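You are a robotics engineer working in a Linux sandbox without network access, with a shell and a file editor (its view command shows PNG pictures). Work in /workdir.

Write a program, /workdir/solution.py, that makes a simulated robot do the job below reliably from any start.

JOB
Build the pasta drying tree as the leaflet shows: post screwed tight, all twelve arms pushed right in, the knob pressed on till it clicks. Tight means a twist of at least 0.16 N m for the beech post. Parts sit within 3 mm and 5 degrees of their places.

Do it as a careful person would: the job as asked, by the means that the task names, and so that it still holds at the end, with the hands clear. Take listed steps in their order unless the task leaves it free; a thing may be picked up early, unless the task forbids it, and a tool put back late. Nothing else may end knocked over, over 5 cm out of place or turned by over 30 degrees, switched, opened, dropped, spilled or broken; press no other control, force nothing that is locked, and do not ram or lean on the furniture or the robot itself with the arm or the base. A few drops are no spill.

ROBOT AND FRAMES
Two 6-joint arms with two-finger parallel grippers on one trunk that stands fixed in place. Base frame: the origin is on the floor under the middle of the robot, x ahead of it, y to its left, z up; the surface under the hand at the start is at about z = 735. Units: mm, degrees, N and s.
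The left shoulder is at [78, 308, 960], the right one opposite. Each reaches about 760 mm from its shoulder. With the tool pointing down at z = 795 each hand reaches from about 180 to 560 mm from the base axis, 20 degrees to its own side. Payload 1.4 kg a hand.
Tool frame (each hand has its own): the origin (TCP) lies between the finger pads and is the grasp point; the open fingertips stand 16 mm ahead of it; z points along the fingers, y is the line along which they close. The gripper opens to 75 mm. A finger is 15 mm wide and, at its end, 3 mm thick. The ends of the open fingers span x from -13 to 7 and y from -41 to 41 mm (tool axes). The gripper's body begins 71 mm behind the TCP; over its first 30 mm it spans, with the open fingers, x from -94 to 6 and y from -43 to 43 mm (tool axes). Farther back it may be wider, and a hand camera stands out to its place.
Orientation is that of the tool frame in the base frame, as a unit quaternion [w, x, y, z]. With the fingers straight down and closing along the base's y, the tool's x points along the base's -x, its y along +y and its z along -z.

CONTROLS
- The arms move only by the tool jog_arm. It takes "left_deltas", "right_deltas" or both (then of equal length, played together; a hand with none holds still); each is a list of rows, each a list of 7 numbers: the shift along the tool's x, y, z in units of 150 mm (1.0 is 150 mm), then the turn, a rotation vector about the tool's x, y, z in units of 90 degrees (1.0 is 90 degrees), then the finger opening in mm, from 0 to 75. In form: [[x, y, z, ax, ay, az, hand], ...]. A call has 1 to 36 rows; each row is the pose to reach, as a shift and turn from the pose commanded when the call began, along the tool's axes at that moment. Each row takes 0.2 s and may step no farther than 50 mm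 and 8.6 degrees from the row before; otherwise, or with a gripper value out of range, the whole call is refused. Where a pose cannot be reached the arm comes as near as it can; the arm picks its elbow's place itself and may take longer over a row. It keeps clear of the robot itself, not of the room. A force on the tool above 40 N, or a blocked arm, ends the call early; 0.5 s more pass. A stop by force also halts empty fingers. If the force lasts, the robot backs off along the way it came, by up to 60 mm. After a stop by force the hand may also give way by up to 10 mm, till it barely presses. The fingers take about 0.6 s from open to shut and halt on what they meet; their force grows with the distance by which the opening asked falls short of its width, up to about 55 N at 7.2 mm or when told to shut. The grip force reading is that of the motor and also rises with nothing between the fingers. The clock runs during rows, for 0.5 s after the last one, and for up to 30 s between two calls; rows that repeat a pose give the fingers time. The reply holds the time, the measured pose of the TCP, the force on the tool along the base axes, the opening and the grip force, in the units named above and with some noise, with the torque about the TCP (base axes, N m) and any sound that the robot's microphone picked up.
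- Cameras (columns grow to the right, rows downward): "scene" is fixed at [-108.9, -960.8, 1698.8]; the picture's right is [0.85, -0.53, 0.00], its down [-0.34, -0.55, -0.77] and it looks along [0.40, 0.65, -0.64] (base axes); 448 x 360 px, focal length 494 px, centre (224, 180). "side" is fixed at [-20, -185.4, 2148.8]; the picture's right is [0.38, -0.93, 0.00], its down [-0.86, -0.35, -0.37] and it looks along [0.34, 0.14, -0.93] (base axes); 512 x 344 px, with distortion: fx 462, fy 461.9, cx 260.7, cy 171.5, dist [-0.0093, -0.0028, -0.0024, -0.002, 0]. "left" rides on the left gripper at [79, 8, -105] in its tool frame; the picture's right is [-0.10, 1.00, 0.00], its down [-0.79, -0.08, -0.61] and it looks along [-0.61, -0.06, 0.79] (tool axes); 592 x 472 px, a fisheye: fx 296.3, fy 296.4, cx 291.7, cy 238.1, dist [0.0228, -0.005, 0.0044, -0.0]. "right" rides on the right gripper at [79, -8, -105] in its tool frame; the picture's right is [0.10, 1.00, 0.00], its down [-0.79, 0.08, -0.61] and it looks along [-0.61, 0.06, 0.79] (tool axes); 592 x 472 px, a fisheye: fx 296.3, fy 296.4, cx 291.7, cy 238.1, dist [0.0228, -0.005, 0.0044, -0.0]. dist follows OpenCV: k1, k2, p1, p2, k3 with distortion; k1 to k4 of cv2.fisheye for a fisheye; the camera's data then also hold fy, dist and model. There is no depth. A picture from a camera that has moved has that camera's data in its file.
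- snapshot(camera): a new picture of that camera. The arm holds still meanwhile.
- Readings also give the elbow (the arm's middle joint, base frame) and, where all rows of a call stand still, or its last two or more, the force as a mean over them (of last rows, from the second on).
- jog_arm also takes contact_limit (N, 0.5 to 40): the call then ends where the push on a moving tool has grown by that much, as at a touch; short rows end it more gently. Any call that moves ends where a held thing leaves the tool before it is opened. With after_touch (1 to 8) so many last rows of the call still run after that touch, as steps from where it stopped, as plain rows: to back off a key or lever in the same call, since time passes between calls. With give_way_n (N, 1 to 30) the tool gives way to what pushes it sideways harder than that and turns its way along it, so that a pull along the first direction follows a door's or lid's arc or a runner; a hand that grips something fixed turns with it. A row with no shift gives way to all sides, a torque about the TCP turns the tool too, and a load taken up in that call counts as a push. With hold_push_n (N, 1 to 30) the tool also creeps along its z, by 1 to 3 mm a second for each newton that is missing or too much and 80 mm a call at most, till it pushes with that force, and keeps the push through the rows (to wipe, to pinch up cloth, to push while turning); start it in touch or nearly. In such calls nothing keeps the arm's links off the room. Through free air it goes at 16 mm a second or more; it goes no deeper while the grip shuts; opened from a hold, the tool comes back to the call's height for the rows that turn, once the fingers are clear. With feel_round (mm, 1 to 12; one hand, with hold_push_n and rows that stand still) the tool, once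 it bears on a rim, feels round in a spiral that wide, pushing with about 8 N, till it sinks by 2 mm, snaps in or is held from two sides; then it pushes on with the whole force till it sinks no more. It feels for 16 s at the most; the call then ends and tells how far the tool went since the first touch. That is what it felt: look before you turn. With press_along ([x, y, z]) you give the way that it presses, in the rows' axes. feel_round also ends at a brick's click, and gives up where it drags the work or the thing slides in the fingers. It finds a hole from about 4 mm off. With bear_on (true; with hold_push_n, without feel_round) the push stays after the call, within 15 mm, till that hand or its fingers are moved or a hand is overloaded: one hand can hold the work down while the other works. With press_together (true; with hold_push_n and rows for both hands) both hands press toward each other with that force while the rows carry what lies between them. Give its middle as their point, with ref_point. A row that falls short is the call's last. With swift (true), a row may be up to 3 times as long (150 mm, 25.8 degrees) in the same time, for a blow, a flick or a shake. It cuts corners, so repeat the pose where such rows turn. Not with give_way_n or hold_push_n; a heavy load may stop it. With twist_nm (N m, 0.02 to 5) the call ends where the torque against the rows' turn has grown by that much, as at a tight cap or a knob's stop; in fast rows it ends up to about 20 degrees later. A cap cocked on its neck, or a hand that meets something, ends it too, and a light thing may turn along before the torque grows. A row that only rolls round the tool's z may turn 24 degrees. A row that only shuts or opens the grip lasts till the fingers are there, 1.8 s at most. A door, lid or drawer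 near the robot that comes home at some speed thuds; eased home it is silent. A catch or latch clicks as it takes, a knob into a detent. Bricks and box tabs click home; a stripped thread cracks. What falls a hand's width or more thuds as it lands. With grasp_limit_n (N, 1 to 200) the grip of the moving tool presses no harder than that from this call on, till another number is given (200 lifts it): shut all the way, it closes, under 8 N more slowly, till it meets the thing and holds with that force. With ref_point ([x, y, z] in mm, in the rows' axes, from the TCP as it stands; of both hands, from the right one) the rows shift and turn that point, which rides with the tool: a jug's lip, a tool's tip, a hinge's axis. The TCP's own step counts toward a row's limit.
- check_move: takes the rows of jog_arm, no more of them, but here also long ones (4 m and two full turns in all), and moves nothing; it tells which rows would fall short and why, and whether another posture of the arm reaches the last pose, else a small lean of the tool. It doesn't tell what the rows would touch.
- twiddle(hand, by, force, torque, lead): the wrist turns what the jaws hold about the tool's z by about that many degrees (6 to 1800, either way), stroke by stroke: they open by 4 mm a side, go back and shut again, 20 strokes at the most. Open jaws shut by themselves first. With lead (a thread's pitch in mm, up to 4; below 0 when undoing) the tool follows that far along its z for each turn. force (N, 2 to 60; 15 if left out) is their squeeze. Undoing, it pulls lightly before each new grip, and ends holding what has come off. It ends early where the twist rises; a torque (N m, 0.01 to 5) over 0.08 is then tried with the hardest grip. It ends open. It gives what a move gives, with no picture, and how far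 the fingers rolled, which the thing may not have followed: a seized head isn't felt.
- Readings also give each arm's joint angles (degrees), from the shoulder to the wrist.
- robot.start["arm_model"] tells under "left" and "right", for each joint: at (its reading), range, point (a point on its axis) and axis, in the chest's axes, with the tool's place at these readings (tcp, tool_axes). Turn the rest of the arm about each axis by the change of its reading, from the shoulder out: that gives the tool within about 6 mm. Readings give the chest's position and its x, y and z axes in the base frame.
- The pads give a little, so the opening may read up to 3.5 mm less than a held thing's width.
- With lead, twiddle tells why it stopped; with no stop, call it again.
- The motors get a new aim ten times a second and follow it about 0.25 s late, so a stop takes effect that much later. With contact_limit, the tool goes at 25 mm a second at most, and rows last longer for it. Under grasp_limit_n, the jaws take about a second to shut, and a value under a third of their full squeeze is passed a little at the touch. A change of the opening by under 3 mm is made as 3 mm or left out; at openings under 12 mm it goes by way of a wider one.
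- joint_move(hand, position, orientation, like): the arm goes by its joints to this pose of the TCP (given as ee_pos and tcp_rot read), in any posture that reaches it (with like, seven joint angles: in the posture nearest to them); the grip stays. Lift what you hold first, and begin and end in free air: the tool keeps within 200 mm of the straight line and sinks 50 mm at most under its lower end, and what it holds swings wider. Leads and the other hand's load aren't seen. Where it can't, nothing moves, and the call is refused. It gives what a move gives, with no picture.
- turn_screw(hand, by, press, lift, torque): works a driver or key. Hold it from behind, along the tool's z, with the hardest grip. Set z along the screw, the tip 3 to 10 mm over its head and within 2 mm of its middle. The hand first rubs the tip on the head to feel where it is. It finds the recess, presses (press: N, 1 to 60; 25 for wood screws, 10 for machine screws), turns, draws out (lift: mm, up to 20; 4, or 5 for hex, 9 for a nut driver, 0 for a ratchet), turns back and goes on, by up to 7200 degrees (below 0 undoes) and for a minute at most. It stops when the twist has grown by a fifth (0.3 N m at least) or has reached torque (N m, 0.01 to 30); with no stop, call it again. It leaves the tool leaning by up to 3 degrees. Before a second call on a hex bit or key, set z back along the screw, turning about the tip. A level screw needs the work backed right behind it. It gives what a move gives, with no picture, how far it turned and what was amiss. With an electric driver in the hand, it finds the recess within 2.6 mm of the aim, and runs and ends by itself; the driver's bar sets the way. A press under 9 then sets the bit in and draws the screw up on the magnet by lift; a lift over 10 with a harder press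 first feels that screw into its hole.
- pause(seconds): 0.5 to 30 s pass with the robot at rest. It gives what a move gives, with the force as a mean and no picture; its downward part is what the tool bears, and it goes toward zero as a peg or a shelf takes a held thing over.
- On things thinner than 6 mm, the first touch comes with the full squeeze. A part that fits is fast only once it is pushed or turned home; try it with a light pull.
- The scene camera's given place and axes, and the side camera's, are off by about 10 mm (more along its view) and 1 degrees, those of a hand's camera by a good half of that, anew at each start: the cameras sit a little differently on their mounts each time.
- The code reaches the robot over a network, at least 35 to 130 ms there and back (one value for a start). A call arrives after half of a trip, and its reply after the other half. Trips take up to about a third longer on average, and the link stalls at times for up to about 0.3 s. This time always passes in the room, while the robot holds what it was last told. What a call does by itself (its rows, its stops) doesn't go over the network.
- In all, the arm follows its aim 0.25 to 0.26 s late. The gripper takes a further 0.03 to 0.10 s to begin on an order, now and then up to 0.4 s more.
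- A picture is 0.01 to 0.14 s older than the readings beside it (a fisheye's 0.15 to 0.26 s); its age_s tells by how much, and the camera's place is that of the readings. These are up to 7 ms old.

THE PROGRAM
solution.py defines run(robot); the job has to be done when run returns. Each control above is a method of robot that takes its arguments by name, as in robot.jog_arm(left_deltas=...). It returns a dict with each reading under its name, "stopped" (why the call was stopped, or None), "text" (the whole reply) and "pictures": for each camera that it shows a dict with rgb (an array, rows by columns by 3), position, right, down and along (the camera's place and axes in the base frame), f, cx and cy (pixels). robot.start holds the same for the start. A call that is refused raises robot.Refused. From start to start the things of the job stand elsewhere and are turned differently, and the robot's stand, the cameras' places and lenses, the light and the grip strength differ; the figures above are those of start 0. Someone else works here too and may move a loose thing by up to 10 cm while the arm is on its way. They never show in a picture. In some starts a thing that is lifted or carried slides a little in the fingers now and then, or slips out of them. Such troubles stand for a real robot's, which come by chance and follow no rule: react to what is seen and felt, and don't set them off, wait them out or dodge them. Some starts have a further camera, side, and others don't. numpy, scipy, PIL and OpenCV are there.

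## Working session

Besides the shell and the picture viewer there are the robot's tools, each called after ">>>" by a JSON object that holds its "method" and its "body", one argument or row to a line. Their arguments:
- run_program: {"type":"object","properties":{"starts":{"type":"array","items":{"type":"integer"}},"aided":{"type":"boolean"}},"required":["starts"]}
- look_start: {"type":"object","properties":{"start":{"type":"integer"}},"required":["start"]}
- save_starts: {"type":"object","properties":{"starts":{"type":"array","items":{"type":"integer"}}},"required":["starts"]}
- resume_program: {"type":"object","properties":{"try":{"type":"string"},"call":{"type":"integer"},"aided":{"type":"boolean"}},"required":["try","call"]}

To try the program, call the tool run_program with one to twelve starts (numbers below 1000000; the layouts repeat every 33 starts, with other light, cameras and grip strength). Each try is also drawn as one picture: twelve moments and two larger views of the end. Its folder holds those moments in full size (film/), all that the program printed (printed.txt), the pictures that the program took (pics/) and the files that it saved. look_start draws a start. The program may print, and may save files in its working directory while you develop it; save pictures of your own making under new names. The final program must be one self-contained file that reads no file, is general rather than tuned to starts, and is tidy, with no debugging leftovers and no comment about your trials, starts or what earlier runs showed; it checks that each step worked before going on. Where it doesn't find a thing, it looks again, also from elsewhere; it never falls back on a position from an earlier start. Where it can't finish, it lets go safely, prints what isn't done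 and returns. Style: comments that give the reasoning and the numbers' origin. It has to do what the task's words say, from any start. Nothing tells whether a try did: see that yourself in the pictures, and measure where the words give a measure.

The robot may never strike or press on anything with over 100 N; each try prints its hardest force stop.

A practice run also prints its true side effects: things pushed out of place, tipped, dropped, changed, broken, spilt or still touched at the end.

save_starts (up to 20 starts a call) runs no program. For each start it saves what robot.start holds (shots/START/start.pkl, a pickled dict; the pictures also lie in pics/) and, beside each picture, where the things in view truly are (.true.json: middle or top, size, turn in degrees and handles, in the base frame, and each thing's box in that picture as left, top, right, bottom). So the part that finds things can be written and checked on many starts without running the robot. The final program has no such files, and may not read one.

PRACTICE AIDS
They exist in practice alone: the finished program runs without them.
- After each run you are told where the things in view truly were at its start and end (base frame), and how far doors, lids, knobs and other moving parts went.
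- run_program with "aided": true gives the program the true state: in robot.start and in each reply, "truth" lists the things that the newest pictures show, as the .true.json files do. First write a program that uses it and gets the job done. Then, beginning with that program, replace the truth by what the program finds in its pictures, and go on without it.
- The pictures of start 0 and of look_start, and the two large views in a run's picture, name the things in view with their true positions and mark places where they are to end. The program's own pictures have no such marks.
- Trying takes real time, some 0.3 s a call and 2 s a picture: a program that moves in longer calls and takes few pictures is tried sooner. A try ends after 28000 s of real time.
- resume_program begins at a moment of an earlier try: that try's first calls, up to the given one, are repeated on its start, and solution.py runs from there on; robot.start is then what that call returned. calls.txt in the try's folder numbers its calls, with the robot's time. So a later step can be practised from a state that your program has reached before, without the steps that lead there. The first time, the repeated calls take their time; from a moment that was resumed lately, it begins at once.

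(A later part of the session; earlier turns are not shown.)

```bash
cd /workdir && ls start0/pics shots/0/pics 2>/dev/null; python3 -c "
import json
d=json.load(open('shots/0/pics/000_scene.true.json')) if __import__('os').path.exists('shots/0/pics/000_scene.true.json') else None
print(json.dumps(d)[:1800])
"; ls runs/013_start0 | head -30; grep -c . runs/013_start0/calls.jsonl; python3 - <<'EOF'
import json
for s in (0,9,14,11,3):
    keys=set()
    for l in open(f'/workdir/runs/013_start{s}/calls.jsonl'):
        d=json.loads(l)
        for k,v in d['r'].items():
            if not k.startswith(('left_','right_','chest','left j','right j')) and k not in ('stopped','text','time_s','pictures','truth'): print(s,d['n'],k,v)
        if d['r'].get('stopped'): print(s,d['n'],d['r']['stopped'])
EOF
```

```text
shots/0/pics:
000_left.json
000_left.png
000_left.true.json
000_right.json
000_right.png
000_right.true.json
000_scene.json
000_scene.png
000_scene.true.json
000_side.json
000_side.png
000_side.true.json

start0/pics:
000_left.json
000_left.png
000_right.json
000_right.png
000_scene.json
000_scene.png
000_side.json
000_side.png
{"time_s": 0.0, "things": [{"name": "marble foot", "centre": [317.0, -64.0, 752.0], "size": [150.0, 150.0, 35.0], "yaw": 160.0, "tilt": 0, "foot_top_z": [735.0, 770.0], "box": [151, 202, 207, 245]}, {"name": "dowel arm", "centre": [607.0, 360.0, 757.0], "size": [150.0, 12.0, 12.0], "yaw": -27.0, "tilt": 0, "foot_top_z": [751.0, 763.0], "box": [174, 116, 216, 121]}, {"name": "dowel arm", "centre": [590.0, 326.0, 757.0], "size": [150.0, 12.0, 12.0], "yaw": -27.0, "tilt": 0, "foot_top_z": [751.0, 763.0], "box": [175, 122, 216, 127]}, {"name": "dowel arm", "centre": [573.0, 292.0, 757.0], "size": [150.0, 12.0, 12.0], "yaw": -27.0, "tilt": 0, "foot_top_z":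 [751.0, 763.0], "box": [175, 128, 216, 133]}, {"name": "dowel arm", "centre": [556.0, 258.0, 757.0], "size": [150.0, 12.0, 12.0], "yaw": -27.0, "tilt": 0, "foot_top_z": [751.0, 763.0], "box": [175, 134, 215, 140]}, {"name": "dowel arm", "centre": [539.0, 224.0, 757.0], "size": [150.0, 12.0, 12.0], "yaw": -27.0, "tilt": 0, "foot_top_z": [751.0, 763.0], "box": [175, 141, 208, 146]}, {"name": "dowel arm", "centre": [522.0, 190.0, 757.0], "size": [150.0, 12.0, 12.0], "yaw": -27.0, "tilt": 0, "foot_top_z": [751.0, 763.0]}, {"name": "dowel arm", "centre": [458.0, -308.0, 757.0], "size": [150.0, 12.0, 12.0], "yaw": -3.0, "tilt": 0, "foot_top_z": [751.0, 763.0], "box": [248, 245, 300, 270]}, {"name": "dowel arm", "centre": [456.0, -346.0, 757.0], "size": [150.0, 12.0, 12.0], "yaw": -3.0, "tilt": 0, "foot_top_z": [751.0, 763.0], "box": [256, 254, 308, 281]}, {"name": "dowel arm", "centre": [455.0, -384.0, 757.0], "size": [150.0, 12.0, 12.0], "yaw": -3.0, "tilt": 0, "foot_top_z": [751.0, 763.0], "box": [265, 264, 318, 292]}, {"name": "dowel arm", "centre": [453.0, -422.0, 757.0], "size": [150.0, 12.0, 12.0], "yaw": -3.0, "tilt": 0, 
calls.jsonl
calls.txt
ck_106_lined0.bin
ck_130_level1.bin
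ck_147_lined1.bin
ck_171_level2.bin
ck_191_lined2.bin
ck_209_level3.bin
ck_54_mounted.bin
ck_89_level0.bin
dbg.txt
film
film.png
pics
printed.txt
solution.py
239
0 0 arm_model {'left': {'at': [-23.46, 5.62, 0.0, 92.66, 81.58, 90.51, -23.2], 'range': [[-148.0, 173.0], [-88.0, 118.0], [0.0, 0.0], [2.0, 175.0], [-88.0, 88.0], [2.0, 178.0], [-118.0, 118.0]], 'point': [[60.0, 300.0, -40.9], [78.4, 307.9, 0.0], [78.4, 307.9, 0.0], [102.1, 318.2, 262.7], [332.4, 418.2, 286.8], [368.8, 434.0, 212.9], [332.5, 418.6, 177.5]], 'axis': [[0.0, 0.0, -1.0], [-0.398, 0.9174, 0.0], [0.0, 0.0, 0.0], [-0.398, 0.9174, 0.0], [-0.398, 0.9174, 0.0], [0.9174, 0.398, 0.0024], [0.0013, -0.0092, 1.0]], 'slides': [False, False, False, False, False, False, False], 'tcp': [288.4, 419.6, 46.6], 'tool_axes': [[-1.0, -0.0045, 0.0013], [-0.0045, 0.9999, 0.0092], [-0.0013, 0.0092, -1.0]]}, 'right': {'at': [18.3, 16.57, 0.0, 90.47, 72.79, 89.7, 18.1], 'range': [[-148.0, 173.0], [-88.0, 118.0], [0.0, 0.0], [2.0, 175.0], [-88.0, 88.0], [2.0, 178.0], [-118.0, 118.0]], 'point': [[60.0, -300.0, -40.9], [79.0, -293.7, 0.0], [79.0, -293.7, 0.0], [150.5, -270.1, 253.0], [389.5, -191.0, 238.6], [427.3, -178.5, 164.8], [389.8, -190.7, 129.3]], 'axis': [[0.0, 0.0, 1.0], [-0.314, 0.9494, 0.0], [0.0, 0.0, 0.0], [-0.314, 0.9494, 0.0], [-0.314, 0.9494, 0.0], [-0.9494, -0.314, -0.0031], [0.0013, 0.0059, -1.0]], 'slides': [False, False, False, False, False, False, False], 'tcp': [346.0, -190.1, -1.7], 'tool_axes': [[-1.0, -0.0035, -0.0013], [-0.0035, 1.0, 0.0059], [0.0013, 0.0059, -1.0]]}}
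0 2 taken 
0 3 taken 
0 5 taken 
0 6 taken 
0 8 taken 
0 9 taken 
0 11 taken 
0 12 taken 
0 15 taken 
0 19 taken 
0 24 taken 
0 26 taken 
0 31 taken 
0 34 taken 
0 39 taken 
0 42 taken 
0 44 taken 
0 47 taken 
0 49 taken 
0 57 taken 
0 60 taken 
0 63 taken 
0 66 taken 
0 69 taken 
0 72 taken 
0 75 taken 
0 78 taken 
0 81 taken 
0 84 taken 
0 87 taken 
0 91 taken 
0 92 taken 
0 97 taken 
0 98 taken 
0 100 taken 
0 101 taken 
0 103 taken 
0 104 taken 
0 107 taken 
0 109 taken 
0 111 taken 
0 113 taken 
0 115 taken 
0 117 taken 
0 119 taken 
0 121 taken 
0 123 taken 
0 125 taken 
0 126 taken 
0 129 taken 
0 130 taken 
0 132 taken 
0 133 taken 
0 139 taken 
0 140 taken 
0 142 taken 
0 143 taken 
0 145 taken 
0 146 taken 
0 148 taken 
0 150 taken 
0 152 taken 
0 154 taken 
0 156 taken 
0 158 taken 
0 160 taken 
0 162 taken 
0 164 taken 
0 166 taken 
0 167 taken 
0 170 taken 
0 171 taken 
0 173 taken 
0 174 taken 
0 180 taken 
0 181 taken 
0 183 taken 
0 184 taken 
0 186 taken 
0 187 taken 
0 192 taken 
0 194 taken 
0 196 taken 
0 198 taken 
0 200 taken 
0 202 taken 
0 204 taken 
0 205 taken 
0 208 taken 
0 209 taken 
0 211 taken 
0 212 taken 
0 213 stops so far 1, the hardest at 44 N
0 213 stopped in row 7 (right hand) the force on the tool passed its limit at 44 N (the readings are from after the stop); the commanded pose is now the measured one
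0 213 stopped in row 7 (right hand): the force on the tool passed its limit at 44 N (the readings are from after the stop); the commanded pose is now the measured one
0 214 stops so far 1, the hardest at 44 N
0 215 stops so far 1, the hardest at 44 N
0 216 taken 
0 217 taken 
0 218 stops so far 1, the hardest at 44 N
0 219 taken 
0 220 taken 
0 221 stops so far 1, the hardest at 44 N
0 222 taken 
0 223 taken 
0 224 stops so far 1, the hardest at 44 N
0 225 taken 
0 226 taken 
0 227 stops so far 1, the hardest at 44 N
0 228 taken 
0 229 taken 
0 230 stops so far 1, the hardest at 44 N
0 231 taken 
0 232 taken 
0 233 stops so far 1, the hardest at 44 N
0 234 taken 
0 235 taken 
0 236 stops so far 1, the hardest at 44 N
0 237 taken 
0 238 taken 
9 0 arm_model {'left': {'at': [-27.59, 4.96, 0.0, 94.78, 79.91, 90.27, -27.36], 'range': [[-148.0, 173.0], [-88.0, 118.0], [0.0, 0.0], [2.0, 175.0], [-88.0, 88.0], [2.0, 178.0], [-118.0, 118.0]], 'point': [[60.0, 300.0, -40.9], [77.7, 309.2, 0.0], [77.7, 309.2, 0.0], [98.0, 319.8, 263.0], [321.0, 436.3, 280.7], [356.4, 454.9, 206.9], [321.5, 436.8, 171.4]], 'axis': [[0.0, 0.0, -1.0], [-0.4631, 0.8863, 0.0], [0.0, 0.0, 0.0], [-0.4631, 0.8863, 0.0], [-0.4631, 0.8863, 0.0], [0.8863, 0.4631, 0.006], [-0.0031, -0.0069, 1.0]], 'slides': [False, False, False, False, False, False, False], 'tcp': [277.9, 437.5, 40.2], 'tool_axes': [[-1.0, -0.004, -0.0031], [-0.004, 1.0, 0.0069], [0.0031, 0.0069, -1.0]]}, 'right': {'at': [17.64, 15.5, 0.0, 87.08, 77.15, 90.21, 17.37], 'range': [[-148.0, 173.0], [-88.0, 118.0], [0.0, 0.0], [2.0, 175.0], [-88.0, 88.0], [2.0, 178.0], [-118.0, 118.0]], 'point': [[60.0, -300.0, -40.9], [79.1, -293.9, 0.0], [79.1, -293.9, 0.0], [146.3, -272.5, 254.4], [386.6, -196.1, 259.6], [424.6, -184.1, 185.8], [387.1, -196.1,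 150.3]], 'axis': [[0.0, 0.0, 1.0], [-0.303, 0.953, 0.0], [0.0, 0.0, 0.0], [-0.303, 0.953, 0.0], [-0.303, 0.953, 0.0], [-0.953, -0.303, -0.0047], [0.0056, -0.0022, -1.0]], 'slides': [False, False, False, False, False, False, False], 'tcp': [343.9, -196.6, 19.1], 'tool_axes': [[-1.0, -0.0048, -0.0056], [-0.0048, 1.0, -0.0022], [0.0056, -0.0022, -1.0]]}}
9 2 taken 
9 3 taken 
9 5 taken 
9 6 taken 
9 8 taken 
9 9 taken 
9 11 taken 
9 12 taken 
9 15 taken 
9 19 taken 
9 24 taken 
9 27 taken 
9 32 taken 
9 35 taken 
9 40 stopped in row 1 (right hand) the held thing left the tool; the commanded pose is now the measured one
9 40 stopped in row 1 (right hand): the held thing left the tool; the commanded pose is now the measured one
9 43 taken 
9 44 taken 
9 46 taken 
9 47 taken 
9 49 taken 
9 50 taken 
9 52 taken 
9 53 taken 
9 56 taken 
9 63 taken 
9 66 taken 
9 68 taken 
9 71 taken 
9 73 taken 
9 75 taken 
9 77 taken 
9 84 taken 
9 86 taken 
9 89 taken 
9 91 taken 
9 93 taken 
9 95 taken 
9 103 taken 
9 106 taken 
9 109 taken 
9 112 taken 
9 115 taken 
9 118 taken 
9 121 taken 
9 124 taken 
9 127 taken 
9 130 taken 
9 133 taken 
9 136 taken 
9 139 taken 
9 142 taken 
9 145 taken 
9 148 taken 
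9 151 taken 
9 154 taken 
9 158 taken 
9 159 taken 
9 165 taken 
9 166 taken 
9 168 taken 
9 169 taken 
9 171 taken 
9 172 taken 
9 175 taken 
9 177 taken 
9 179 taken 
9 181 taken 
9 183 taken 
9 185 taken 
9 187 taken 
9 189 taken 
9 191 taken 
9 193 taken 
9 194 taken 
9 197 taken 
9 198 taken 
9 200 taken 
9 201 taken 
9 204 stops so far 1, the hardest at 47 N
9 204 stopped in row 2 (right hand) the force on the tool passed its limit at 47 N (the readings are from after the stop); the commanded pose is now the measured one
9 204 stopped in row 2 (right hand): the force on the tool passed its limit at 47 N (the readings are from after the stop); the commanded pose is now the measured one
9 205 stops so far 1, the hardest at 47 N
9 206 stops so far 1, the hardest at 47 N
9 207 taken 
9 208 taken 
9 209 stops so far 1, the hardest at 47 N
9 210 taken 
9 211 taken 
9 212 stops so far 1, the hardest at 47 N
9 213 taken 
9 214 taken 
9 215 stops so far 1, the hardest at 47 N
9 216 stops so far 1, the hardest at 47 N
9 217 stops so far 1, the hardest at 47 N
9 218 stops so far 1, the hardest at 47 N
9 219 taken 
9 220 stops so far 1, the hardest at 47 N
9 221 taken 
9 222 stops so far 1, the hardest at 47 N
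9 223 taken 
9 224 stops so far 1, the hardest at 47 N
9 225 taken 
9 226 stops so far 1, the hardest at 47 N
9 227 taken 
9 228 stops so far 1, the hardest at 47 N
9 229 taken 
9 230 stops so far 1, the hardest at 47 N
9 231 taken 
9 232 stops so far 1, the hardest at 47 N
9 233 taken 
9 234 stops so far 1, the hardest at 47 N
9 235 taken 
9 236 stops so far 1, the hardest at 47 N
9 237 taken 
9 238 taken 
9 239 stops so far 1, the hardest at 47 N
9 240 stops so far 1, the hardest at 47 N
9 241 taken 
9 242 right hand out of reach, approached as far as the arm can row 8 (row 8: joint 4 at its end (1 is at the shoulder); short by 8.0 mm and 4.0 degrees)
9 242 stops so far 1, the hardest at 47 N
9 243 stops so far 1, the hardest at 47 N
9 244 taken 
9 245 taken 
9 246 stops so far 1, the hardest at 47 N
9 247 taken 
9 248 taken 
9 249 stops so far 1, the hardest at 47 N
9 250 taken 
9 251 taken 
9 252 stops so far 1, the hardest at 47 N
9 253 taken 
9 254 taken 
9 255 stops so far 1, the hardest at 47 N
9 256 taken 
9 257 taken 
9 258 stops so far 1, the hardest at 47 N
9 259 stops so far 1, the hardest at 47 N
9 260 stops so far 2, the hardest at 47 N
9 260 stopped in row 3 (right hand) the force on the tool passed its limit at 43 N (the readings are from after the stop); the commanded pose is now the measured one
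9 260 stopped in row 3 (right hand): the force on the tool passed its limit at 43 N (the readings are from after the stop); the commanded pose is now the measured one
9 261 stops so far 2, the hardest at 47 N
9 262 stops so far 2, the hardest at 47 N
9 263 taken 
9 264 taken 
9 265 stops so far 2, the hardest at 47 N
9 266 taken 
9 267 taken 
9 268 stops so far 2, the hardest at 47 N
9 269 taken 
9 270 taken 
9 271 stops so far 2, the hardest at 47 N
9 272 taken 
9 273 stops so far 2, the hardest at 47 N
9 274 taken 
9 275 stops so far 2, the hardest at 47 N
9 276 taken 
9 277 stops so far 2, the hardest at 47 N
9 278 taken 
9 279 stops so far 2, the hardest at 47 N
9 280 taken 
9 281 stops so far 2, the hardest at 47 N
9 282 taken 
9 283 stops so far 2, the hardest at 47 N
9 284 taken 
9 285 taken 
9 286 stops so far 2, the hardest at 47 N
9 287 heard thud
9 287 stops so far 2, the hardest at 47 N
9 288 taken 
9 289 taken 
9 290 stops so far 2, the hardest at 47 N
9 291 taken 
9 292 taken 
9 293 stops so far 2, the hardest at 47 N
9 294 stops so far 2, the hardest at 47 N
9 295 stops so far 2, the hardest at 47 N
9 296 stops so far 3, the hardest at 47 N
9 296 stopped in row 3 (right hand) the force on the tool passed its limit at 42 N (the readings are from after the stop); the commanded pose is now the measured one
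9 296 stopped in row 3 (right hand): the force on the tool passed its limit at 42 N (the readings are from after the stop); the commanded pose is now the measured one
9 297 stops so far 3, the hardest at 47 N
9 298 stops so far 3, the hardest at 47 N
9 299 taken 
9 300 taken 
9 301 stops so far 3, the hardest at 47 N
9 302 taken 
9 303 taken 
9 304 stops so far 3, the hardest at 47 N
9 305 taken 
9 306 taken 
9 307 stops so far 3, the hardest at 47 N
9 308 stops so far 3, the hardest at 47 N
9 309 stops so far 3, the hardest at 47 N
9 310 stops so far 3, the hardest at 47 N
9 311 taken 
9 312 stops so far 3, the hardest at 47 N
9 313 taken 
9 314 stops so far 3, the hardest at 47 N
9 315 taken 
9 316 stops so far 3, the hardest at 47 N
9 317 taken 
9 318 stops so far 3, the hardest at 47 N
9 319 taken 
9 320 stops so far 3, the hardest at 47 N
9 321 taken 
9 322 stops so far 3, the hardest at 47 N
9 323 taken 
9 324 taken 
14 0 arm_model {'left': {'at': [25.46, 6.31, 0.0, 91.9, 81.82, 89.7, 25.18], 'range': [[-148.0, 173.0], [-88.0, 118.0], [0.0, 0.0], [2.0, 175.0], [-88.0, 88.0], [2.0, 178.0], [-118.0, 118.0]], 'point': [[60.0, 300.0, -40.9], [78.0, 291.4, 0.0], [78.0, 291.4, 0.0], [104.2, 278.9, 262.4], [330.9, 171.0, 286.8], [366.5, 154.0, 212.8], [330.8, 170.9, 177.5]], 'axis': [[0.0, 0.0, -1.0], [0.4299, 0.9029, 0.0], [0.0, 0.0, 0.0], [0.4299, 0.9029, 0.0], [0.4299, 0.9029, 0.0], [0.9029, -0.4299, -0.0004], [0.0026, 0.0046, 1.0]], 'slides': [False, False, False, False, False, False, False], 'tcp': [286.5, 170.5, 46.6], 'tool_axes': [[-1.0, 0.0049, 0.0026], [0.0049, 1.0, -0.0046], [-0.0026, -0.0046, -1.0]]}, 'right': {'at': [35.65, 23.94, 0.0, 80.38, 75.41, 89.67, 35.43], 'range': [[-148.0, 173.0], [-88.0, 118.0], [0.0, 0.0], [2.0, 175.0], [-88.0, 88.0], [2.0, 178.0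], [-118.0, 118.0]], 'point': [[60.0, -300.0, -40.9], [76.2, -288.3, 0.0], [76.2, -288.3, 0.0], [163.3, -225.9, 241.3], [368.2, -78.9, 238.9], [400.6, -55.7, 165.0], [368.6, -78.4, 129.6]], 'axis': [[0.0, 0.0, 1.0], [-0.5828, 0.8126, 0.0], [0.0, 0.0, 0.0], [-0.5828, 0.8126, 0.0], [-0.5828, 0.8126, 0.0], [-0.8126, -0.5828, -0.0048], [0.0006, 0.0074, -1.0]], 'slides': [False, False, False, False, False, False, False], 'tcp': [324.6, -77.6, -1.5], 'tool_axes': [[-1.0, -0.0039, -0.0006], [-0.0039, 1.0, 0.0074], [0.0006, 0.0074, -1.0]]}}
14 2 taken 
14 3 taken 
14 5 taken 
14 6 taken 
14 8 taken 
14 9 taken 
14 11 taken 
14 12 taken 
14 15 taken 
14 20 taken 
14 24 taken 
14 26 taken 
14 30 taken 
14 31 stopped in row 11 (right hand) the held thing left the tool; the commanded pose is now the measured one
14 31 stopped in row 11 (right hand): the held thing left the tool; the commanded pose is now the measured one
14 33 taken 
14 34 taken 
14 36 taken 
14 37 taken 
14 39 taken 
14 40 taken 
14 42 taken 
14 43 taken 
14 46 taken 
14 50 taken 
14 54 taken 
14 57 taken 
14 61 taken 
14 64 taken 
14 69 taken 
14 72 taken 
14 74 taken 
14 77 taken 
14 79 taken 
14 87 taken 
14 90 taken 
14 93 taken 
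14 96 taken 
14 99 taken 
14 102 taken 
14 105 taken 
14 108 taken 
14 111 taken 
14 114 taken 
14 117 taken 
14 120 taken 
14 123 taken 
14 126 taken 
14 130 taken 
14 134 taken 
14 138 taken 
14 141 taken 
14 145 taken 
14 149 taken 
14 152 taken 
14 153 taken 
14 158 taken 
14 159 taken 
14 161 taken 
14 162 taken 
14 164 taken 
14 165 taken 
14 168 taken 
14 170 taken 
14 172 taken 
14 174 taken 
14 176 taken 
14 178 taken 
14 180 taken 
14 182 taken 
14 184 taken 
14 186 taken 
14 187 taken 
14 190 taken 
14 191 taken 
14 193 taken 
14 194 taken 
14 201 taken 
14 202 taken 
14 204 taken 
14 205 taken 
14 207 taken 
14 208 taken 
14 211 taken 
14 213 taken 
14 215 taken 
14 217 taken 
14 219 taken 
14 221 taken 
14 223 taken 
14 225 taken 
14 227 taken 
14 229 taken 
14 230 taken 
14 233 taken 
14 234 taken 
14 237 taken 
14 242 taken 
14 246 taken 
14 249 taken 
14 250 taken 
14 258 taken 
14 259 taken 
14 261 taken 
14 262 taken 
14 264 taken 
14 265 taken 
14 267 taken 
14 268 taken 
14 270 taken 
14 277 taken 
14 279 taken 
11 0 arm_model {'left': {'at': [18.71, 17.16, 0.0, 89.66, 72.89, 90.01, 18.48], 'range': [[-148.0, 173.0], [-88.0, 118.0], [0.0, 0.0], [2.0, 175.0], [-88.0, 88.0], [2.0, 178.0], [-118.0, 118.0]], 'point': [[60.0, 300.0, -40.9], [78.9, 293.6, 0.0], [78.9, 293.6, 0.0], [152.7, 268.6, 252.2], [391.3, 187.8, 238.8], [429.1, 175.0, 165.0], [391.8, 187.6, 129.5]], 'axis': [[0.0, 0.0, -1.0], [0.3208, 0.9472, 0.0], [0.0, 0.0, 0.0], [0.3208, 0.9472, 0.0], [0.3208, 0.9472, 0.0], [0.9471, -0.3208, 0.005], [-0.0048, 0.0014, 1.0]], 'slides': [False, False, False, False, False, False, False], 'tcp': [348.4, 187.6, -1.7], 'tool_axes': [[-1.0, 0.004, -0.0048], [0.004, 1.0, -0.0014], [0.0048, -0.0014, -1.0]]}, 'right': {'at': [32.07, 17.59, 0.0, 89.04, 73.06,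 89.61, 31.84], 'range': [[-148.0, 173.0], [-88.0, 118.0], [0.0, 0.0], [2.0, 175.0], [-88.0, 88.0], [2.0, 178.0], [-118.0, 118.0]], 'point': [[60.0, -300.0, -40.9], [76.9, -289.4, 0.0], [76.9, -289.4, 0.0], [144.6, -247.0, 251.7], [358.0, -113.2, 239.0], [391.9, -92.1, 165.2], [358.4, -112.7, 129.7]], 'axis': [[0.0, 0.0, 1.0], [-0.531, 0.8474, 0.0], [0.0, 0.0, 0.0], [-0.531, 0.8474, 0.0], [-0.531, 0.8474, 0.0], [-0.8474, -0.5309, -0.0054], [0.001, 0.0086, -1.0]], 'slides': [False, False, False, False, False, False, False], 'tcp': [314.6, -111.8, -1.3], 'tool_axes': [[-1.0, -0.004, -0.001], [-0.004, 1.0, 0.0086], [0.001, 0.0086, -1.0]]}}
11 2 taken 
11 3 taken 
11 5 taken 
11 6 taken 
11 8 taken 
11 9 taken 
11 11 taken 
11 12 taken 
11 15 taken 
11 21 taken 
11 25 taken 
11 28 taken 
11 32 taken 
11 36 taken 
11 42 taken 
11 44 taken 
11 45 taken 
11 47 taken 
11 48 taken 
11 50 taken 
11 51 taken 
11 53 taken 
11 54 taken 
11 57 taken 
11 62 taken 
11 65 taken 
11 67 taken 
11 70 taken 
11 72 taken 
11 74 taken 
11 76 taken 
11 84 taken 
11 87 taken 
11 90 taken 
11 93 taken 
11 96 taken 
11 99 taken 
11 102 taken 
11 105 taken 
11 108 taken 
11 111 taken 
11 114 taken 
11 117 taken 
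11 120 taken 
11 123 taken 
11 126 taken 
11 129 taken 
11 133 taken 
11 134 taken 
11 139 taken 
11 140 taken 
11 142 taken 
11 143 taken 
11 145 taken 
11 146 taken 
11 151 taken 
11 153 taken 
11 155 taken 
11 157 taken 
11 159 taken 
11 161 taken 
11 163 taken 
11 165 taken 
11 167 taken 
11 169 taken 
11 170 taken 
11 173 taken 
11 174 taken 
11 177 taken 
11 183 taken 
11 187 taken 
11 190 taken 
11 191 taken 
11 193 stops so far 1, the hardest at 49 N
11 193 stopped in row 2 (right hand) the force on the tool passed its limit at 49 N (the readings are from after the stop); the commanded pose is now the measured one
11 193 stopped in row 2 (right hand): the force on the tool passed its limit at 49 N (the readings are from after the stop); the commanded pose is now the measured one
11 194 stops so far 1, the hardest at 49 N
11 195 stops so far 1, the hardest at 49 N
11 196 taken 
11 197 taken 
11 198 stops so far 1, the hardest at 49 N
11 199 stops so far 1, the hardest at 49 N
11 200 taken 
11 201 taken 
11 202 stops so far 1, the hardest at 49 N
11 203 taken 
11 204 taken 
11 205 stops so far 1, the hardest at 49 N
11 206 taken 
11 207 stops so far 1, the hardest at 49 N
11 208 taken 
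11 209 stops so far 1, the hardest at 49 N
11 210 taken 
11 211 stops so far 1, the hardest at 49 N
11 212 taken 
11 213 stops so far 1, the hardest at 49 N
11 214 taken 
11 215 stops so far 1, the hardest at 49 N
11 216 taken 
11 217 stops so far 1, the hardest at 49 N
11 218 taken 
11 219 stops so far 1, the hardest at 49 N
11 220 taken 
11 221 stops so far 1, the hardest at 49 N
11 222 taken 
11 223 stops so far 1, the hardest at 49 N
11 224 taken 
11 225 taken 
11 226 stops so far 1, the hardest at 49 N
11 227 stops so far 1, the hardest at 49 N
11 228 taken 
11 229 taken 
11 230 stops so far 1, the hardest at 49 N
11 231 stops so far 1, the hardest at 49 N
11 232 taken 
11 233 stops so far 1, the hardest at 49 N
11 234 stops so far 1, the hardest at 49 N
11 235 stops so far 1, the hardest at 49 N
11 236 stops so far 1, the hardest at 49 N
11 237 stops so far 1, the hardest at 49 N
11 238 taken 
11 239 stops so far 1, the hardest at 49 N
11 240 stops so far 1, the hardest at 49 N
11 241 stops so far 1, the hardest at 49 N
11 242 taken 
11 243 stops so far 1, the hardest at 49 N
11 244 stops so far 1, the hardest at 49 N
11 245 taken 
11 246 taken 
11 247 stops so far 2, the hardest at 49 N
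11 247 stopped in row 9 (right hand) the force on the tool passed its limit at 45 N (the readings are from after the stop); the commanded pose is now the measured one
11 247 stopped in row 9 (right hand): the force on the tool passed its limit at 45 N (the readings are from after the stop); the commanded pose is now the measured one
11 248 stops so far 2, the hardest at 49 N
11 249 stops so far 2, the hardest at 49 N
11 250 taken 
11 251 taken 
11 252 stops so far 2, the hardest at 49 N
11 253 taken 
11 254 taken 
11 255 stops so far 2, the hardest at 49 N
11 256 taken 
11 257 taken 
11 258 stops so far 2, the hardest at 49 N
11 259 taken 
11 260 taken 
3 0 arm_model {'left': {'at': [21.15, 20.74, 0.0, 84.88, 74.35, 89.74, 20.84], 'range': [[-148.0, 173.0], [-88.0, 118.0], [0.0, 0.0], [2.0, 175.0], [-88.0, 88.0], [2.0, 178.0], [-118.0, 118.0]], 'point': [[60.0, 300.0, -40.9], [78.6, 292.8, 0.0], [78.6, 292.8, 0.0], [165.8, 259.0, 246.9], [401.0, 168.1, 238.7], [437.8, 153.8, 164.7], [400.9, 167.9, 129.4]], 'axis': [[0.0, 0.0, -1.0], [0.3608, 0.9326, 0.0], [0.0, 0.0, 0.0], [0.3608, 0.9326, 0.0], [0.3608, 0.9326, 0.0], [0.9326, -0.3608, 0.0004], [0.0013, 0.0043, 1.0]], 'slides': [False, False, False, False, False, False, False], 'tcp': [356.8, 167.6, -1.6], 'tool_axes': [[-1.0, 0.0055, 0.0013], [0.0055, 1.0, -0.0044], [-0.0013, -0.0043, -1.0]]}, 'right': {'at': [40.37, 9.45, 0.0, 88.69, 81.73, 89.59, 40.16], 'range': [[-148.0, 173.0], [-88.0, 118.0], [0.0, 0.0], [2.0, 175.0], [-88.0, 88.0], [2.0, 178.0], [-118.0, 118.0]], 'point': [[60.0, -300.0, -40.9], [75.2, -287.0, 0.0], [75.2, -287.0, 0.0], [108.2, -259.0, 260.4], [299.5, -96.3, 285.1], [329.7, -70.7, 211.2], [299.5, -96.0, 175.8]], 'axis': [[0.0, 0.0, 1.0], [-0.6478, 0.7618, 0.0], [0.0, 0.0, 0.0], [-0.6478, 0.7618, 0.0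], [-0.6478, 0.7618, 0.0], [-0.7618, -0.6478, -0.0023], [-0.0029, 0.007, -1.0]], 'slides': [False, False, False, False, False, False, False], 'tcp': [255.1, -95.2, 45.0], 'tool_axes': [[-1.0, -0.0037, 0.0029], [-0.0037, 1.0, 0.007], [-0.0029, 0.007, -1.0]]}}
3 2 taken 
3 3 taken 
3 5 taken 
3 6 taken 
3 8 taken 
3 9 taken 
3 11 taken 
3 12 taken 
3 15 taken 
3 20 taken 
3 24 taken 
3 26 taken 
3 30 stops so far 1, the hardest at 40 N
3 30 stopped in row 1 (right hand) the force on the tool passed its limit at 40 N (the readings are from after the stop); the commanded pose is now the measured one
3 30 stopped in row 1 (right hand): the force on the tool passed its limit at 40 N (the readings are from after the stop); the commanded pose is now the measured one
3 31 stops so far 1, the hardest at 40 N
3 32 stops so far 1, the hardest at 40 N
3 33 taken 
3 34 taken 
3 35 stops so far 1, the hardest at 40 N
3 36 taken 
3 37 taken 
3 38 stops so far 1, the hardest at 40 N
3 39 taken 
3 40 taken 
3 41 stops so far 1, the hardest at 40 N
3 42 taken 
3 43 taken 
3 44 stops so far 1, the hardest at 40 N
3 45 stops so far 1, the hardest at 40 N
3 46 taken 
3 47 stops so far 1, the hardest at 40 N
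3 48 stops so far 1, the hardest at 40 N
3 49 stops so far 1, the hardest at 40 N
3 50 stops so far 1, the hardest at 40 N
3 51 stops so far 2, the hardest at 40 N
3 51 stopped in row 2 (right hand) the force on the tool passed its limit at 40 N (the readings are from after the stop); the commanded pose is now the measured one
3 51 stopped in row 2 (right hand): the force on the tool passed its limit at 40 N (the readings are from after the stop); the commanded pose is now the measured one
3 52 stops so far 2, the hardest at 40 N
3 53 taken 
3 54 stops so far 2, the hardest at 40 N
3 55 stops so far 2, the hardest at 40 N
3 56 stops so far 2, the hardest at 40 N
3 57 taken 
3 58 stops so far 2, the hardest at 40 N
3 59 stops so far 2, the hardest at 40 N
3 60 taken 
3 61 stops so far 2, the hardest at 40 N
3 62 stops so far 2, the hardest at 40 N
3 63 stops so far 2, the hardest at 40 N
3 64 stops so far 2, the hardest at 40 N
3 65 stops so far 2, the hardest at 40 N
3 66 taken 
3 67 stops so far 2, the hardest at 40 N
3 68 stops so far 2, the hardest at 40 N
3 69 taken 
3 70 stops so far 2, the hardest at 40 N
3 71 stops so far 2, the hardest at 40 N
3 72 stops so far 2, the hardest at 40 N
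3 73 stops so far 2, the hardest at 40 N
3 74 stops so far 2, the hardest at 40 N
3 75 stops so far 2, the hardest at 40 N
3 76 stops so far 2, the hardest at 40 N
3 77 taken 
3 78 stops so far 2, the hardest at 40 N
3 79 taken 
3 80 taken 
3 81 stops so far 2, the hardest at 40 N
3 82 taken 
3 83 taken 
3 84 stops so far 2, the hardest at 40 N
3 85 taken 
3 86 taken 
3 87 stops so far 2, the hardest at 40 N
3 88 taken 
3 89 taken 
3 90 stops so far 2, the hardest at 40 N
3 91 stops so far 2, the hardest at 40 N
3 92 taken 
3 93 stops so far 2, the hardest at 40 N
3 94 stops so far 2, the hardest at 40 N
3 95 stops so far 2, the hardest at 40 N
3 96 stops so far 2, the hardest at 40 N
3 97 stops so far 2, the hardest at 40 N
3 98 taken 
3 99 stops so far 2, the hardest at 40 N
3 100 stops so far 2, the hardest at 40 N
3 101 taken 
3 102 stops so far 2, the hardest at 40 N
3 103 taken 
3 104 stops so far 2, the hardest at 40 N
3 105 stops so far 2, the hardest at 40 N
3 106 taken 
3 107 stops so far 2, the hardest at 40 N
3 108 taken 
3 109 stops so far 2, the hardest at 40 N
3 110 stops so far 2, the hardest at 40 N
3 111 stops so far 2, the hardest at 40 N
3 112 stops so far 2, the hardest at 40 N
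3 113 stops so far 2, the hardest at 40 N
3 114 stops so far 2, the hardest at 40 N
3 115 stops so far 2, the hardest at 40 N
3 116 taken 
3 117 stops so far 2, the hardest at 40 N
3 118 stops so far 2, the hardest at 40 N
3 119 taken 
3 120 stops so far 2, the hardest at 40 N
3 121 stops so far 2, the hardest at 40 N
3 122 taken 
3 123 stops so far 2, the hardest at 40 N
3 124 stops so far 2, the hardest at 40 N
3 125 taken 
3 126 stops so far 2, the hardest at 40 N
3 127 stops so far 2, the hardest at 40 N
3 128 taken 
3 129 stops so far 2, the hardest at 40 N
3 130 stops so far 2, the hardest at 40 N
3 131 taken 
3 132 left hand out of reach, approached as far as the arm can row 1 (row 1: the arm would meet the other arm; short by 4.0 mm and 0.0 degrees)
3 132 stops so far 2, the hardest at 40 N
```

```bash
cd /workdir && sed -i "s/| cut -c1-/| sed -E \"s\/\\\\[?\\\\('stop[^)]*\\\\)\\\\]?,?\/\/g\" | cut -c1-/" lg.sh; W=190 ./lg.sh 013_start0 210 213 "see . (dowel|knob|tree)|TRUTH"; echo; W=190 ./lg.sh 013_start3 24 31 "see . (dowel|post|foot)"; W=190 ./lg.sh 013_start3 46 52 "see . (dowel|post|foot)|TRUTH"
```

```text
[210] play l rows=9 t=349.0 at [537. 291.3 815.1] lag [-18.3 31. -4.7 4.4 2.6 2.4] F [2.1 -0.1 -0.3] w 28.8 
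[210] play r rows=9 t=349.0 at [396.7 -397.2 794.2] lag [-5.1 -23.8 16.5 -4.2 -0.2 -2.2] F [0.6 0.8 2.] w 28.8 
[213] play l rows=7 t=351.8 at [567.4 272. 766.9] lag [-0.1 -0.7 -0.2 0. 0. -0.] F [0.3 0.7 -0.2] w 28.8 stopped in row 7 (right hand): the force on the tool passed its limit at 44 N (the re
[213] play r rows=7 t=351.8 at [424.9 -395.4 754.] lag [0.1 0.5 -0.1 -0. 0. 0.] F [0.3 0.2 5.] w 28.8 stopped in row 7 (right hand): the force on the tool passed its limit at 44 N (the readi
[213] MISHAP elf.fetch_dowels()
 ~~~~~~~~~~~~~~~~~^^
 File "solution.py", line 1877, in fetch_dowels
 self.take({arm: (dowel, grasp) for arm, (dowel, _, grasp) in picks.items()})
 ~~~~~~~~~^^^^^^^^^^^^^^^^^^^^^^^^^^^^^^^^^^^^^^^^^^^^^^^^^^^^^^^^^^^^^^^^^^^
 File "solution.py", line 1265, in take
 raise Mishap("a hand met something on its way to a grasp")
<run_path>.Mishap: a hand met something on its way to a grasp


[24] TRUTH marbl[465,-9,752,-140,0] beech[336,72,757,96,90] red t[247,-64,751,-146,88]
[24] see r knob n=77 share=0.85 m=2 res=0.16 [1.86 -0.38 -1.62 -0.31 -0.41 -1.15 -0.06]
[24] plan knob 60.05 ('right', ([500., -220., 735.]), ([-0.58, 0.35, -0.74]), ([0.37, -0.63, -0.68]))
[25] play r rows=5 t=36.8 at [291.1 -91.9 797.] lag [-0.2 0.3 -0.4 0.4 0.5 -0.1] F [0.8 0. 0.7] w 48.8 
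[26] see r knob n=69 share=0.92 m=4 res=0.15 [-1.43 1.54 1.86 0.22 0.36 -0.16 -0.04]
[27] play r rows=7 t=38.9 at [259.9 -72.3 758.3] lag [-4.2 2.5 -5.1 0.5 0.4 -0.1] F [4.4 -7.6 17.4] w 48.5 
[28] play r rows=3 t=40.0 at [257. -72.6 757.] lag [-5.6 5.2 -8.8 1.2 0.4 -0.1] F [4.9 -12.7 27.5] w 48.4 
[29] play r rows=3 t=41.7 at [255.4 -70.5 754.5] lag [-5.5 5.8 -10. 1.8 -0. 0.4] F [10.9 -10.4 29.9] w 50.4 
[30] play r rows=2 t=42.5 at [256.3 -69.8 761.] lag [0.4 -0.2 0.2 0.1 -0. -0.1] F [4. -4.6 14.8] w 40.4 {'grasp_limit_n': 200} stopped in row 1 (right hand): the force on the tool passed its
[30] MISHAP _knob()
 ~~~~~~~~~~~~~~^^
 File "solution.py", line 1573, in park_knob
 self.move(knob, *plan)
 ~~~~~~~~~^^^^^^^^^^^^^
 File "solution.py", line 1342, in move
 self.take({arm: (thing, grasp)})
 ~~~~~~~~~^^^^^^^^^^^^^^^^^^^^^^^
 File "solution.py", line 1279, in take
 raise Mishap(f"the {missed[0].name} hand missed the {picks[missed[0]][0].name}")
<run_path>.Mishap: the right hand missed the knob

[31] play r rows=9 t=45.3 at [288.5 -89.2 797.8] lag [3.1 -2.1 6.7 0.3 -0.2 0.1] F [-0.4 0.3 -1.4] w 58.0 
[46] see r knob n=71 share=0.93 m=1 res=0.13 [-0.51 1.01 0.55 0.19 0.29 -0.14 -0.07]
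[47] play r rows=7 t=64.7 at [258.2 -68. 756.1] lag [-2.8 3.8 -2.9 1.1 0.1 0.1] F [7.6 -11.2 21.8] w 49.4 
[48] play r rows=3 t=65.8 at [256.8 -66. 753.5] lag [-4.3 5.5 -3.2 2.1 0.4 0.3] F [9.7 -14.7 28.5] w 49.3 
[49] play r rows=2 t=66.8 at [255.6 -66.5 752.6] lag [-4.5 7.7 -2.5 3.2 0.4 0.5] F [9.4 -14.9 28.7] w 49.5 
[50] play r rows=2 t=67.7 at [255.5 -65.2 752.5] lag [-4.6 8.5 -1.7 4.1 0.2 0.4] F [7.7 -14.4 30.2] w 49.7 
[51] play r rows=2 t=69.0 at [256.2 -63.1 758.2] lag [-0.3 0.4 0.2 0. 0. 0.1] F [5.7 -1.2 10.4] w 30.2 {'grasp_limit_n': 200} stopped in row 2 (right hand): the force on the tool passed its 
[52] play r rows=4 t=70.4 at [253.8 -63.3 798.2] lag [2. 0.6 5.2 -0.2 -0.1 -0.1] F [2.4 0.1 -2.] w 29.9 
```

```bash
cd /workdir && cp -r src src_v3 && python3 - <<'EOF'
import json,numpy as np
np.set_printoptions(precision=1,suppress=True,linewidth=200)
L=[json.loads(l) for l in open('runs/013_start0/calls.jsonl')]
for n in (207,210):
    d=L[n]; print(n,L[n-1]['r'].get('time_s'),d['r']['time_s'],{k:v for k,v in d['kw'].items() if 'deltas' not in k}); 
    if n==210:
        for k in ('left_deltas','right_deltas'): print(np.array(d['kw'][k])*[150,150,150,90,90,90,1])
print(L[210]['r']['text'][:700]); print(L[211]['r']['text'][:300]); print(L[211]['r']['pictures'])
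EOF
grep -h "play" runs/013_start*/dbg.txt | python3 -c "
import sys,re,numpy as np
for l in sys.stdin:
    v=np.array(re.search(r'lag \[([^]]*)\]',l)[1].split(),float); F=np.array(re.search(r'F \[([^]]*)\]',l)[1].split(),float)
    if np.linalg.norm(v[:3])>9 and np.linalg.norm(F)<6: print(re.sub(' +',' ',l)[:120])
" | head -20
```

```text
207 343.5 346.1 {}
210 None 349.0 {'swift': True}
[[ 22.9   2.5   3.3  -1.6   1.9  -6.   30. ]
 [ 64.    4.2   8.1  -4.8   5.1 -17.   30. ]
 [104.4   2.5  11.8  -8.4   7.8 -27.9  30. ]
 [143.7  -2.5  14.6 -12.4  10.2 -38.8  30. ]
 [181.7 -10.4  16.6 -16.9  12.2 -49.6  30. ]
 [218.2 -20.8  18.1 -21.7  13.7 -60.4  30. ]
 [249.8 -32.2  19.1 -26.4  14.7 -69.9  30. ]
 [265.1 -38.6  19.4 -28.8  15.1 -74.6  30. ]
 [265.1 -38.6  19.4 -28.8  15.1 -74.6  30. ]]
[[  -4.   -34.5   -2.9    5.5   -3.6    3.    30. ]
 [  -3.9  -98.5  -18.3   16.1   -9.5    7.6   30. ]
 [  30.1 -138.5  -20.    22.2   -9.4   15.4   30. ]
 [  92.9 -151.3   -4.    24.3   -4.4   27.5   30. ]
 [ 157.5 -153.6    7.6   26.5    0.1   39.8   30. ]
 [ 220.7 -145.1   15.6   28.8    4.4   52.2   30. ]
 [ 274.4 -128.8   20.5   30.9    7.8   63.5   30. ]
 [ 299.6 -117.7   22.4   31.9    9.5   69.2   30. ]
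 [ 299.6 -117.7   22.4   31.9    9.5   69.2   30. ]]
time_s: 349.0
left_ee_pos: [540.4, 289.0, 816.2]
left_tcp_rot: [0.311, 0.268, 0.907, -0.089]
left_force: [2.1, -0.1, -0.3]
left_wrist_torque: [0.03, 0.06, -0.04]
left_gripper_width: 28.8
left_grasp_force: 0.0
left_joint angles: [-3.3, 35.5, 0.0, 101.4, 10.8, 69.1, -30.1]
left_elbow: [233.0, 310.0, 1174.9]
right_ee_pos: [396.4, -396.5, 791.5]
right_tcp_rot: [0.273, 0.027, 0.962, 0.018]
right_force: [0.6, 0.8, 2.0]
right_wrist_torque: [0.01, 0.04, 0.0]
right_gripper_width: 28.8
right_grasp_force: 0.0
right_joint angles: [-19.7, 18.2, 0.0, 134.7, -2.7, 78.7, -13.5]
right_elbow: [156.0, -333.9, 1210.9]
left joints allow a turn about the tool's z of: [90.0, -150.0]
right joints allow a turn about
taken
{'left': {'position': [438.6, 364.1, 850.7], 'right': [0.6021, 0.7957, 0.0664], 'down': [0.1615, -0.2027, 0.9658], 'along': [0.7819, -0.5708, -0.2506], 'f': 296.3, 'cx': 291.7, 'cy': 238.1, 'fy': 296.4, 'dist': [0.0228, -0.005, 0.0044, -0.0], 'model': 'fisheye', 'age_s': 0.234}}
[32] play l rows=14 t=49.5 at [391.1 396.5 860. ] lag [ 6.1 2.5 10.3 0.9 -2.6 0.5] F [ 1.8 -0.4 -3.2] w 43.0 

[51] play l rows=36 t=90.2 at [388.1 -8.8 829.7] lag [ 0.4 7.4 -8.5 1.5 1.9 1.9] F [-2.5 -2.2 0.4] w 43.2 

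[131] play l rows=10 t=264.8 at [486.4 244.4 810.5] lag [-1.5 9.4 -0.2 1.7 0.4 0.8] F [ 2.3 -0.3 0.4] w 28.8 

[134] play l rows=7 t=267.3 at [515. 230.8 761.1] lag [-1.4 8.8 -1.3 1.6 0.2 0.8] F [-2.1 0.1 1. ] w 28.8 

[135] play l rows=3 t=268.5 at [515.2 237.4 760.1] lag [-3.3 11.1 -1.4 1.9 0.5 0.5] F [ 0.8 -0.7 -0.2] w 28.8 

[135] play r rows=3 t=268.5 at [ 426.7 -345.2 757.7] lag [-0.7 -9.4 5.2 -1.9 -0.5 -0.1] F [ 2.3 0.7 -1.6] w 28.8 

[136] play l rows=2 t=269.5 at [513.3 238.9 758.7] lag [-3.1 11.7 -0.3 1.9 0.5 0.2] F [1.4 0.1 0.2] w 28.8 

[136] play r rows=2 t=269.5 at [ 427.1 -346.5 759.9] lag [-0.7 -9.1 5.2 -1.6 -0.4 -0.2] F [ 2.8 0.1 -1.9] w 28.8 

[137] play l rows=2 t=270.8 at [513.6 240.6 758.8] lag [-3.4 10.1 -0.4 1.9 0.5 0. ] F [-0.9 0.2 0.2] w 10.8 {'grasp_limi
[137] play r rows=2 t=270.8 at [ 426.7 -346.5 759.9] lag [-0.4 -9.1 5.2 -1.6 -0.3 -0.2] F [ 0.9 0. -0.3] w 10.8 {'grasp_
[138] play l rows=5 t=272.4 at [513.4 240.7 802.2] lag [-3.3 10. 1.1 1.8 0.4 0. ] F [ 2.2 0.1 -1.5] w 10.8 
Traceback (most recent call last):
  File "<string>", line 4, in <module>
    v=np.array(re.search(r'lag \[([^]]*)\]',l)[1].split(),float); F=np.array(re.search(r'F \[([^]]*)\]',l)[1].split(),float)
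               ~~~~~~~~~~~~~~~~~~~~~~~~~~~~~~~^^^
TypeError: 'NoneType' object is not subscriptable
```

```bash
cd /workdir && python3 - <<'EOF'
import json,re,glob,collections
C=collections.Counter(); ex={}
for f in glob.glob('runs/013_start*/calls.jsonl'):
    for l in open(f):
        d=json.loads(l)
        for t in d['r'].get('text','').split('\n'):
            k=re.sub(r'-?[\d.]+','#',t)[:70]; k=re.sub('left|right','S',k); C[k]+=1; ex[k]=(f[9:17],d['n'],t[:200])
for k,c in C.most_common():
    if c<100 and 'stop' not in k: print(c,ex[k])
EOF
for s in 0 14 11 9; do echo == $s; grep -E "play" runs/013_start$s/dbg.txt | grep -E "play l" | sed -E 's/ +/ /g; s/\[ /[/g' | awk '/w 28.8/ && /rows=9 /' | cut -c1-110; done
```

```text
8 ('start6/c', 41, 'left hand out of reach, approached as far as the arm can: row 2 (row 2: the arm would meet the other arm; short by 10.0 mm and 13.0 degrees)')
1 ('start9/c', 242, 'right hand out of reach, approached as far as the arm can: row 8 (row 8: joint 4 at its end (1 is at the shoulder); short by 8.0 mm and 4.0 degrees)')
1 ('start9/c', 287, 'heard: thud')
== 0
[128] play l rows=9 t=261.7 at [390.7 133.8 919.5] lag [-0.5 4.1 -1.4 1.2 0.5 0.1] F [0.5 -0.3 -2.7] w 28.8 
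[207] play l rows=9 t=346.1 at [428.9 117.4 978.5] lag [-5.8 14.3 -10.7 4.1 2.5 1.8] F [0. 0.1 -1.4] w 28.8 
[210] play l rows=9 t=349.0 at [537. 291.3 815.1] lag [-18.3 31. -4.7 4.4 2.6 2.4] F [2.1 -0.1 -0.3] w 28.8 
[214] play l rows=9 t=354.3 at [538.5 292.1 814. ] lag [-1.8 -0.4 0.5 -0.3 0.3 -0.3] F [3.3 0.5 -1. ] w 28.8 [
== 14
== 11
[172] play l rows=9 t=332.8 at [429. 149.1 927.2] lag [-2.8 3.4 -3.6 1.1 1.2 0.3] F [-0.3 -1.5 -1.7] w 28.8 
== 9
[196] play l rows=9 t=377.7 at [465.9 67.9 920.7] lag [-2.2 6.2 -2.2 1.4 0.7 0. ] F [-0.3 -0.7 -1.1] w 28.8 
[287] play l rows=9 t=485.2 at [458.8 85.2 963.4] lag [-3.3 6.1 -2.3 1.6 1.3 0.2] F [-0.2 -1.5 -2.1] w 28.8 [(
```

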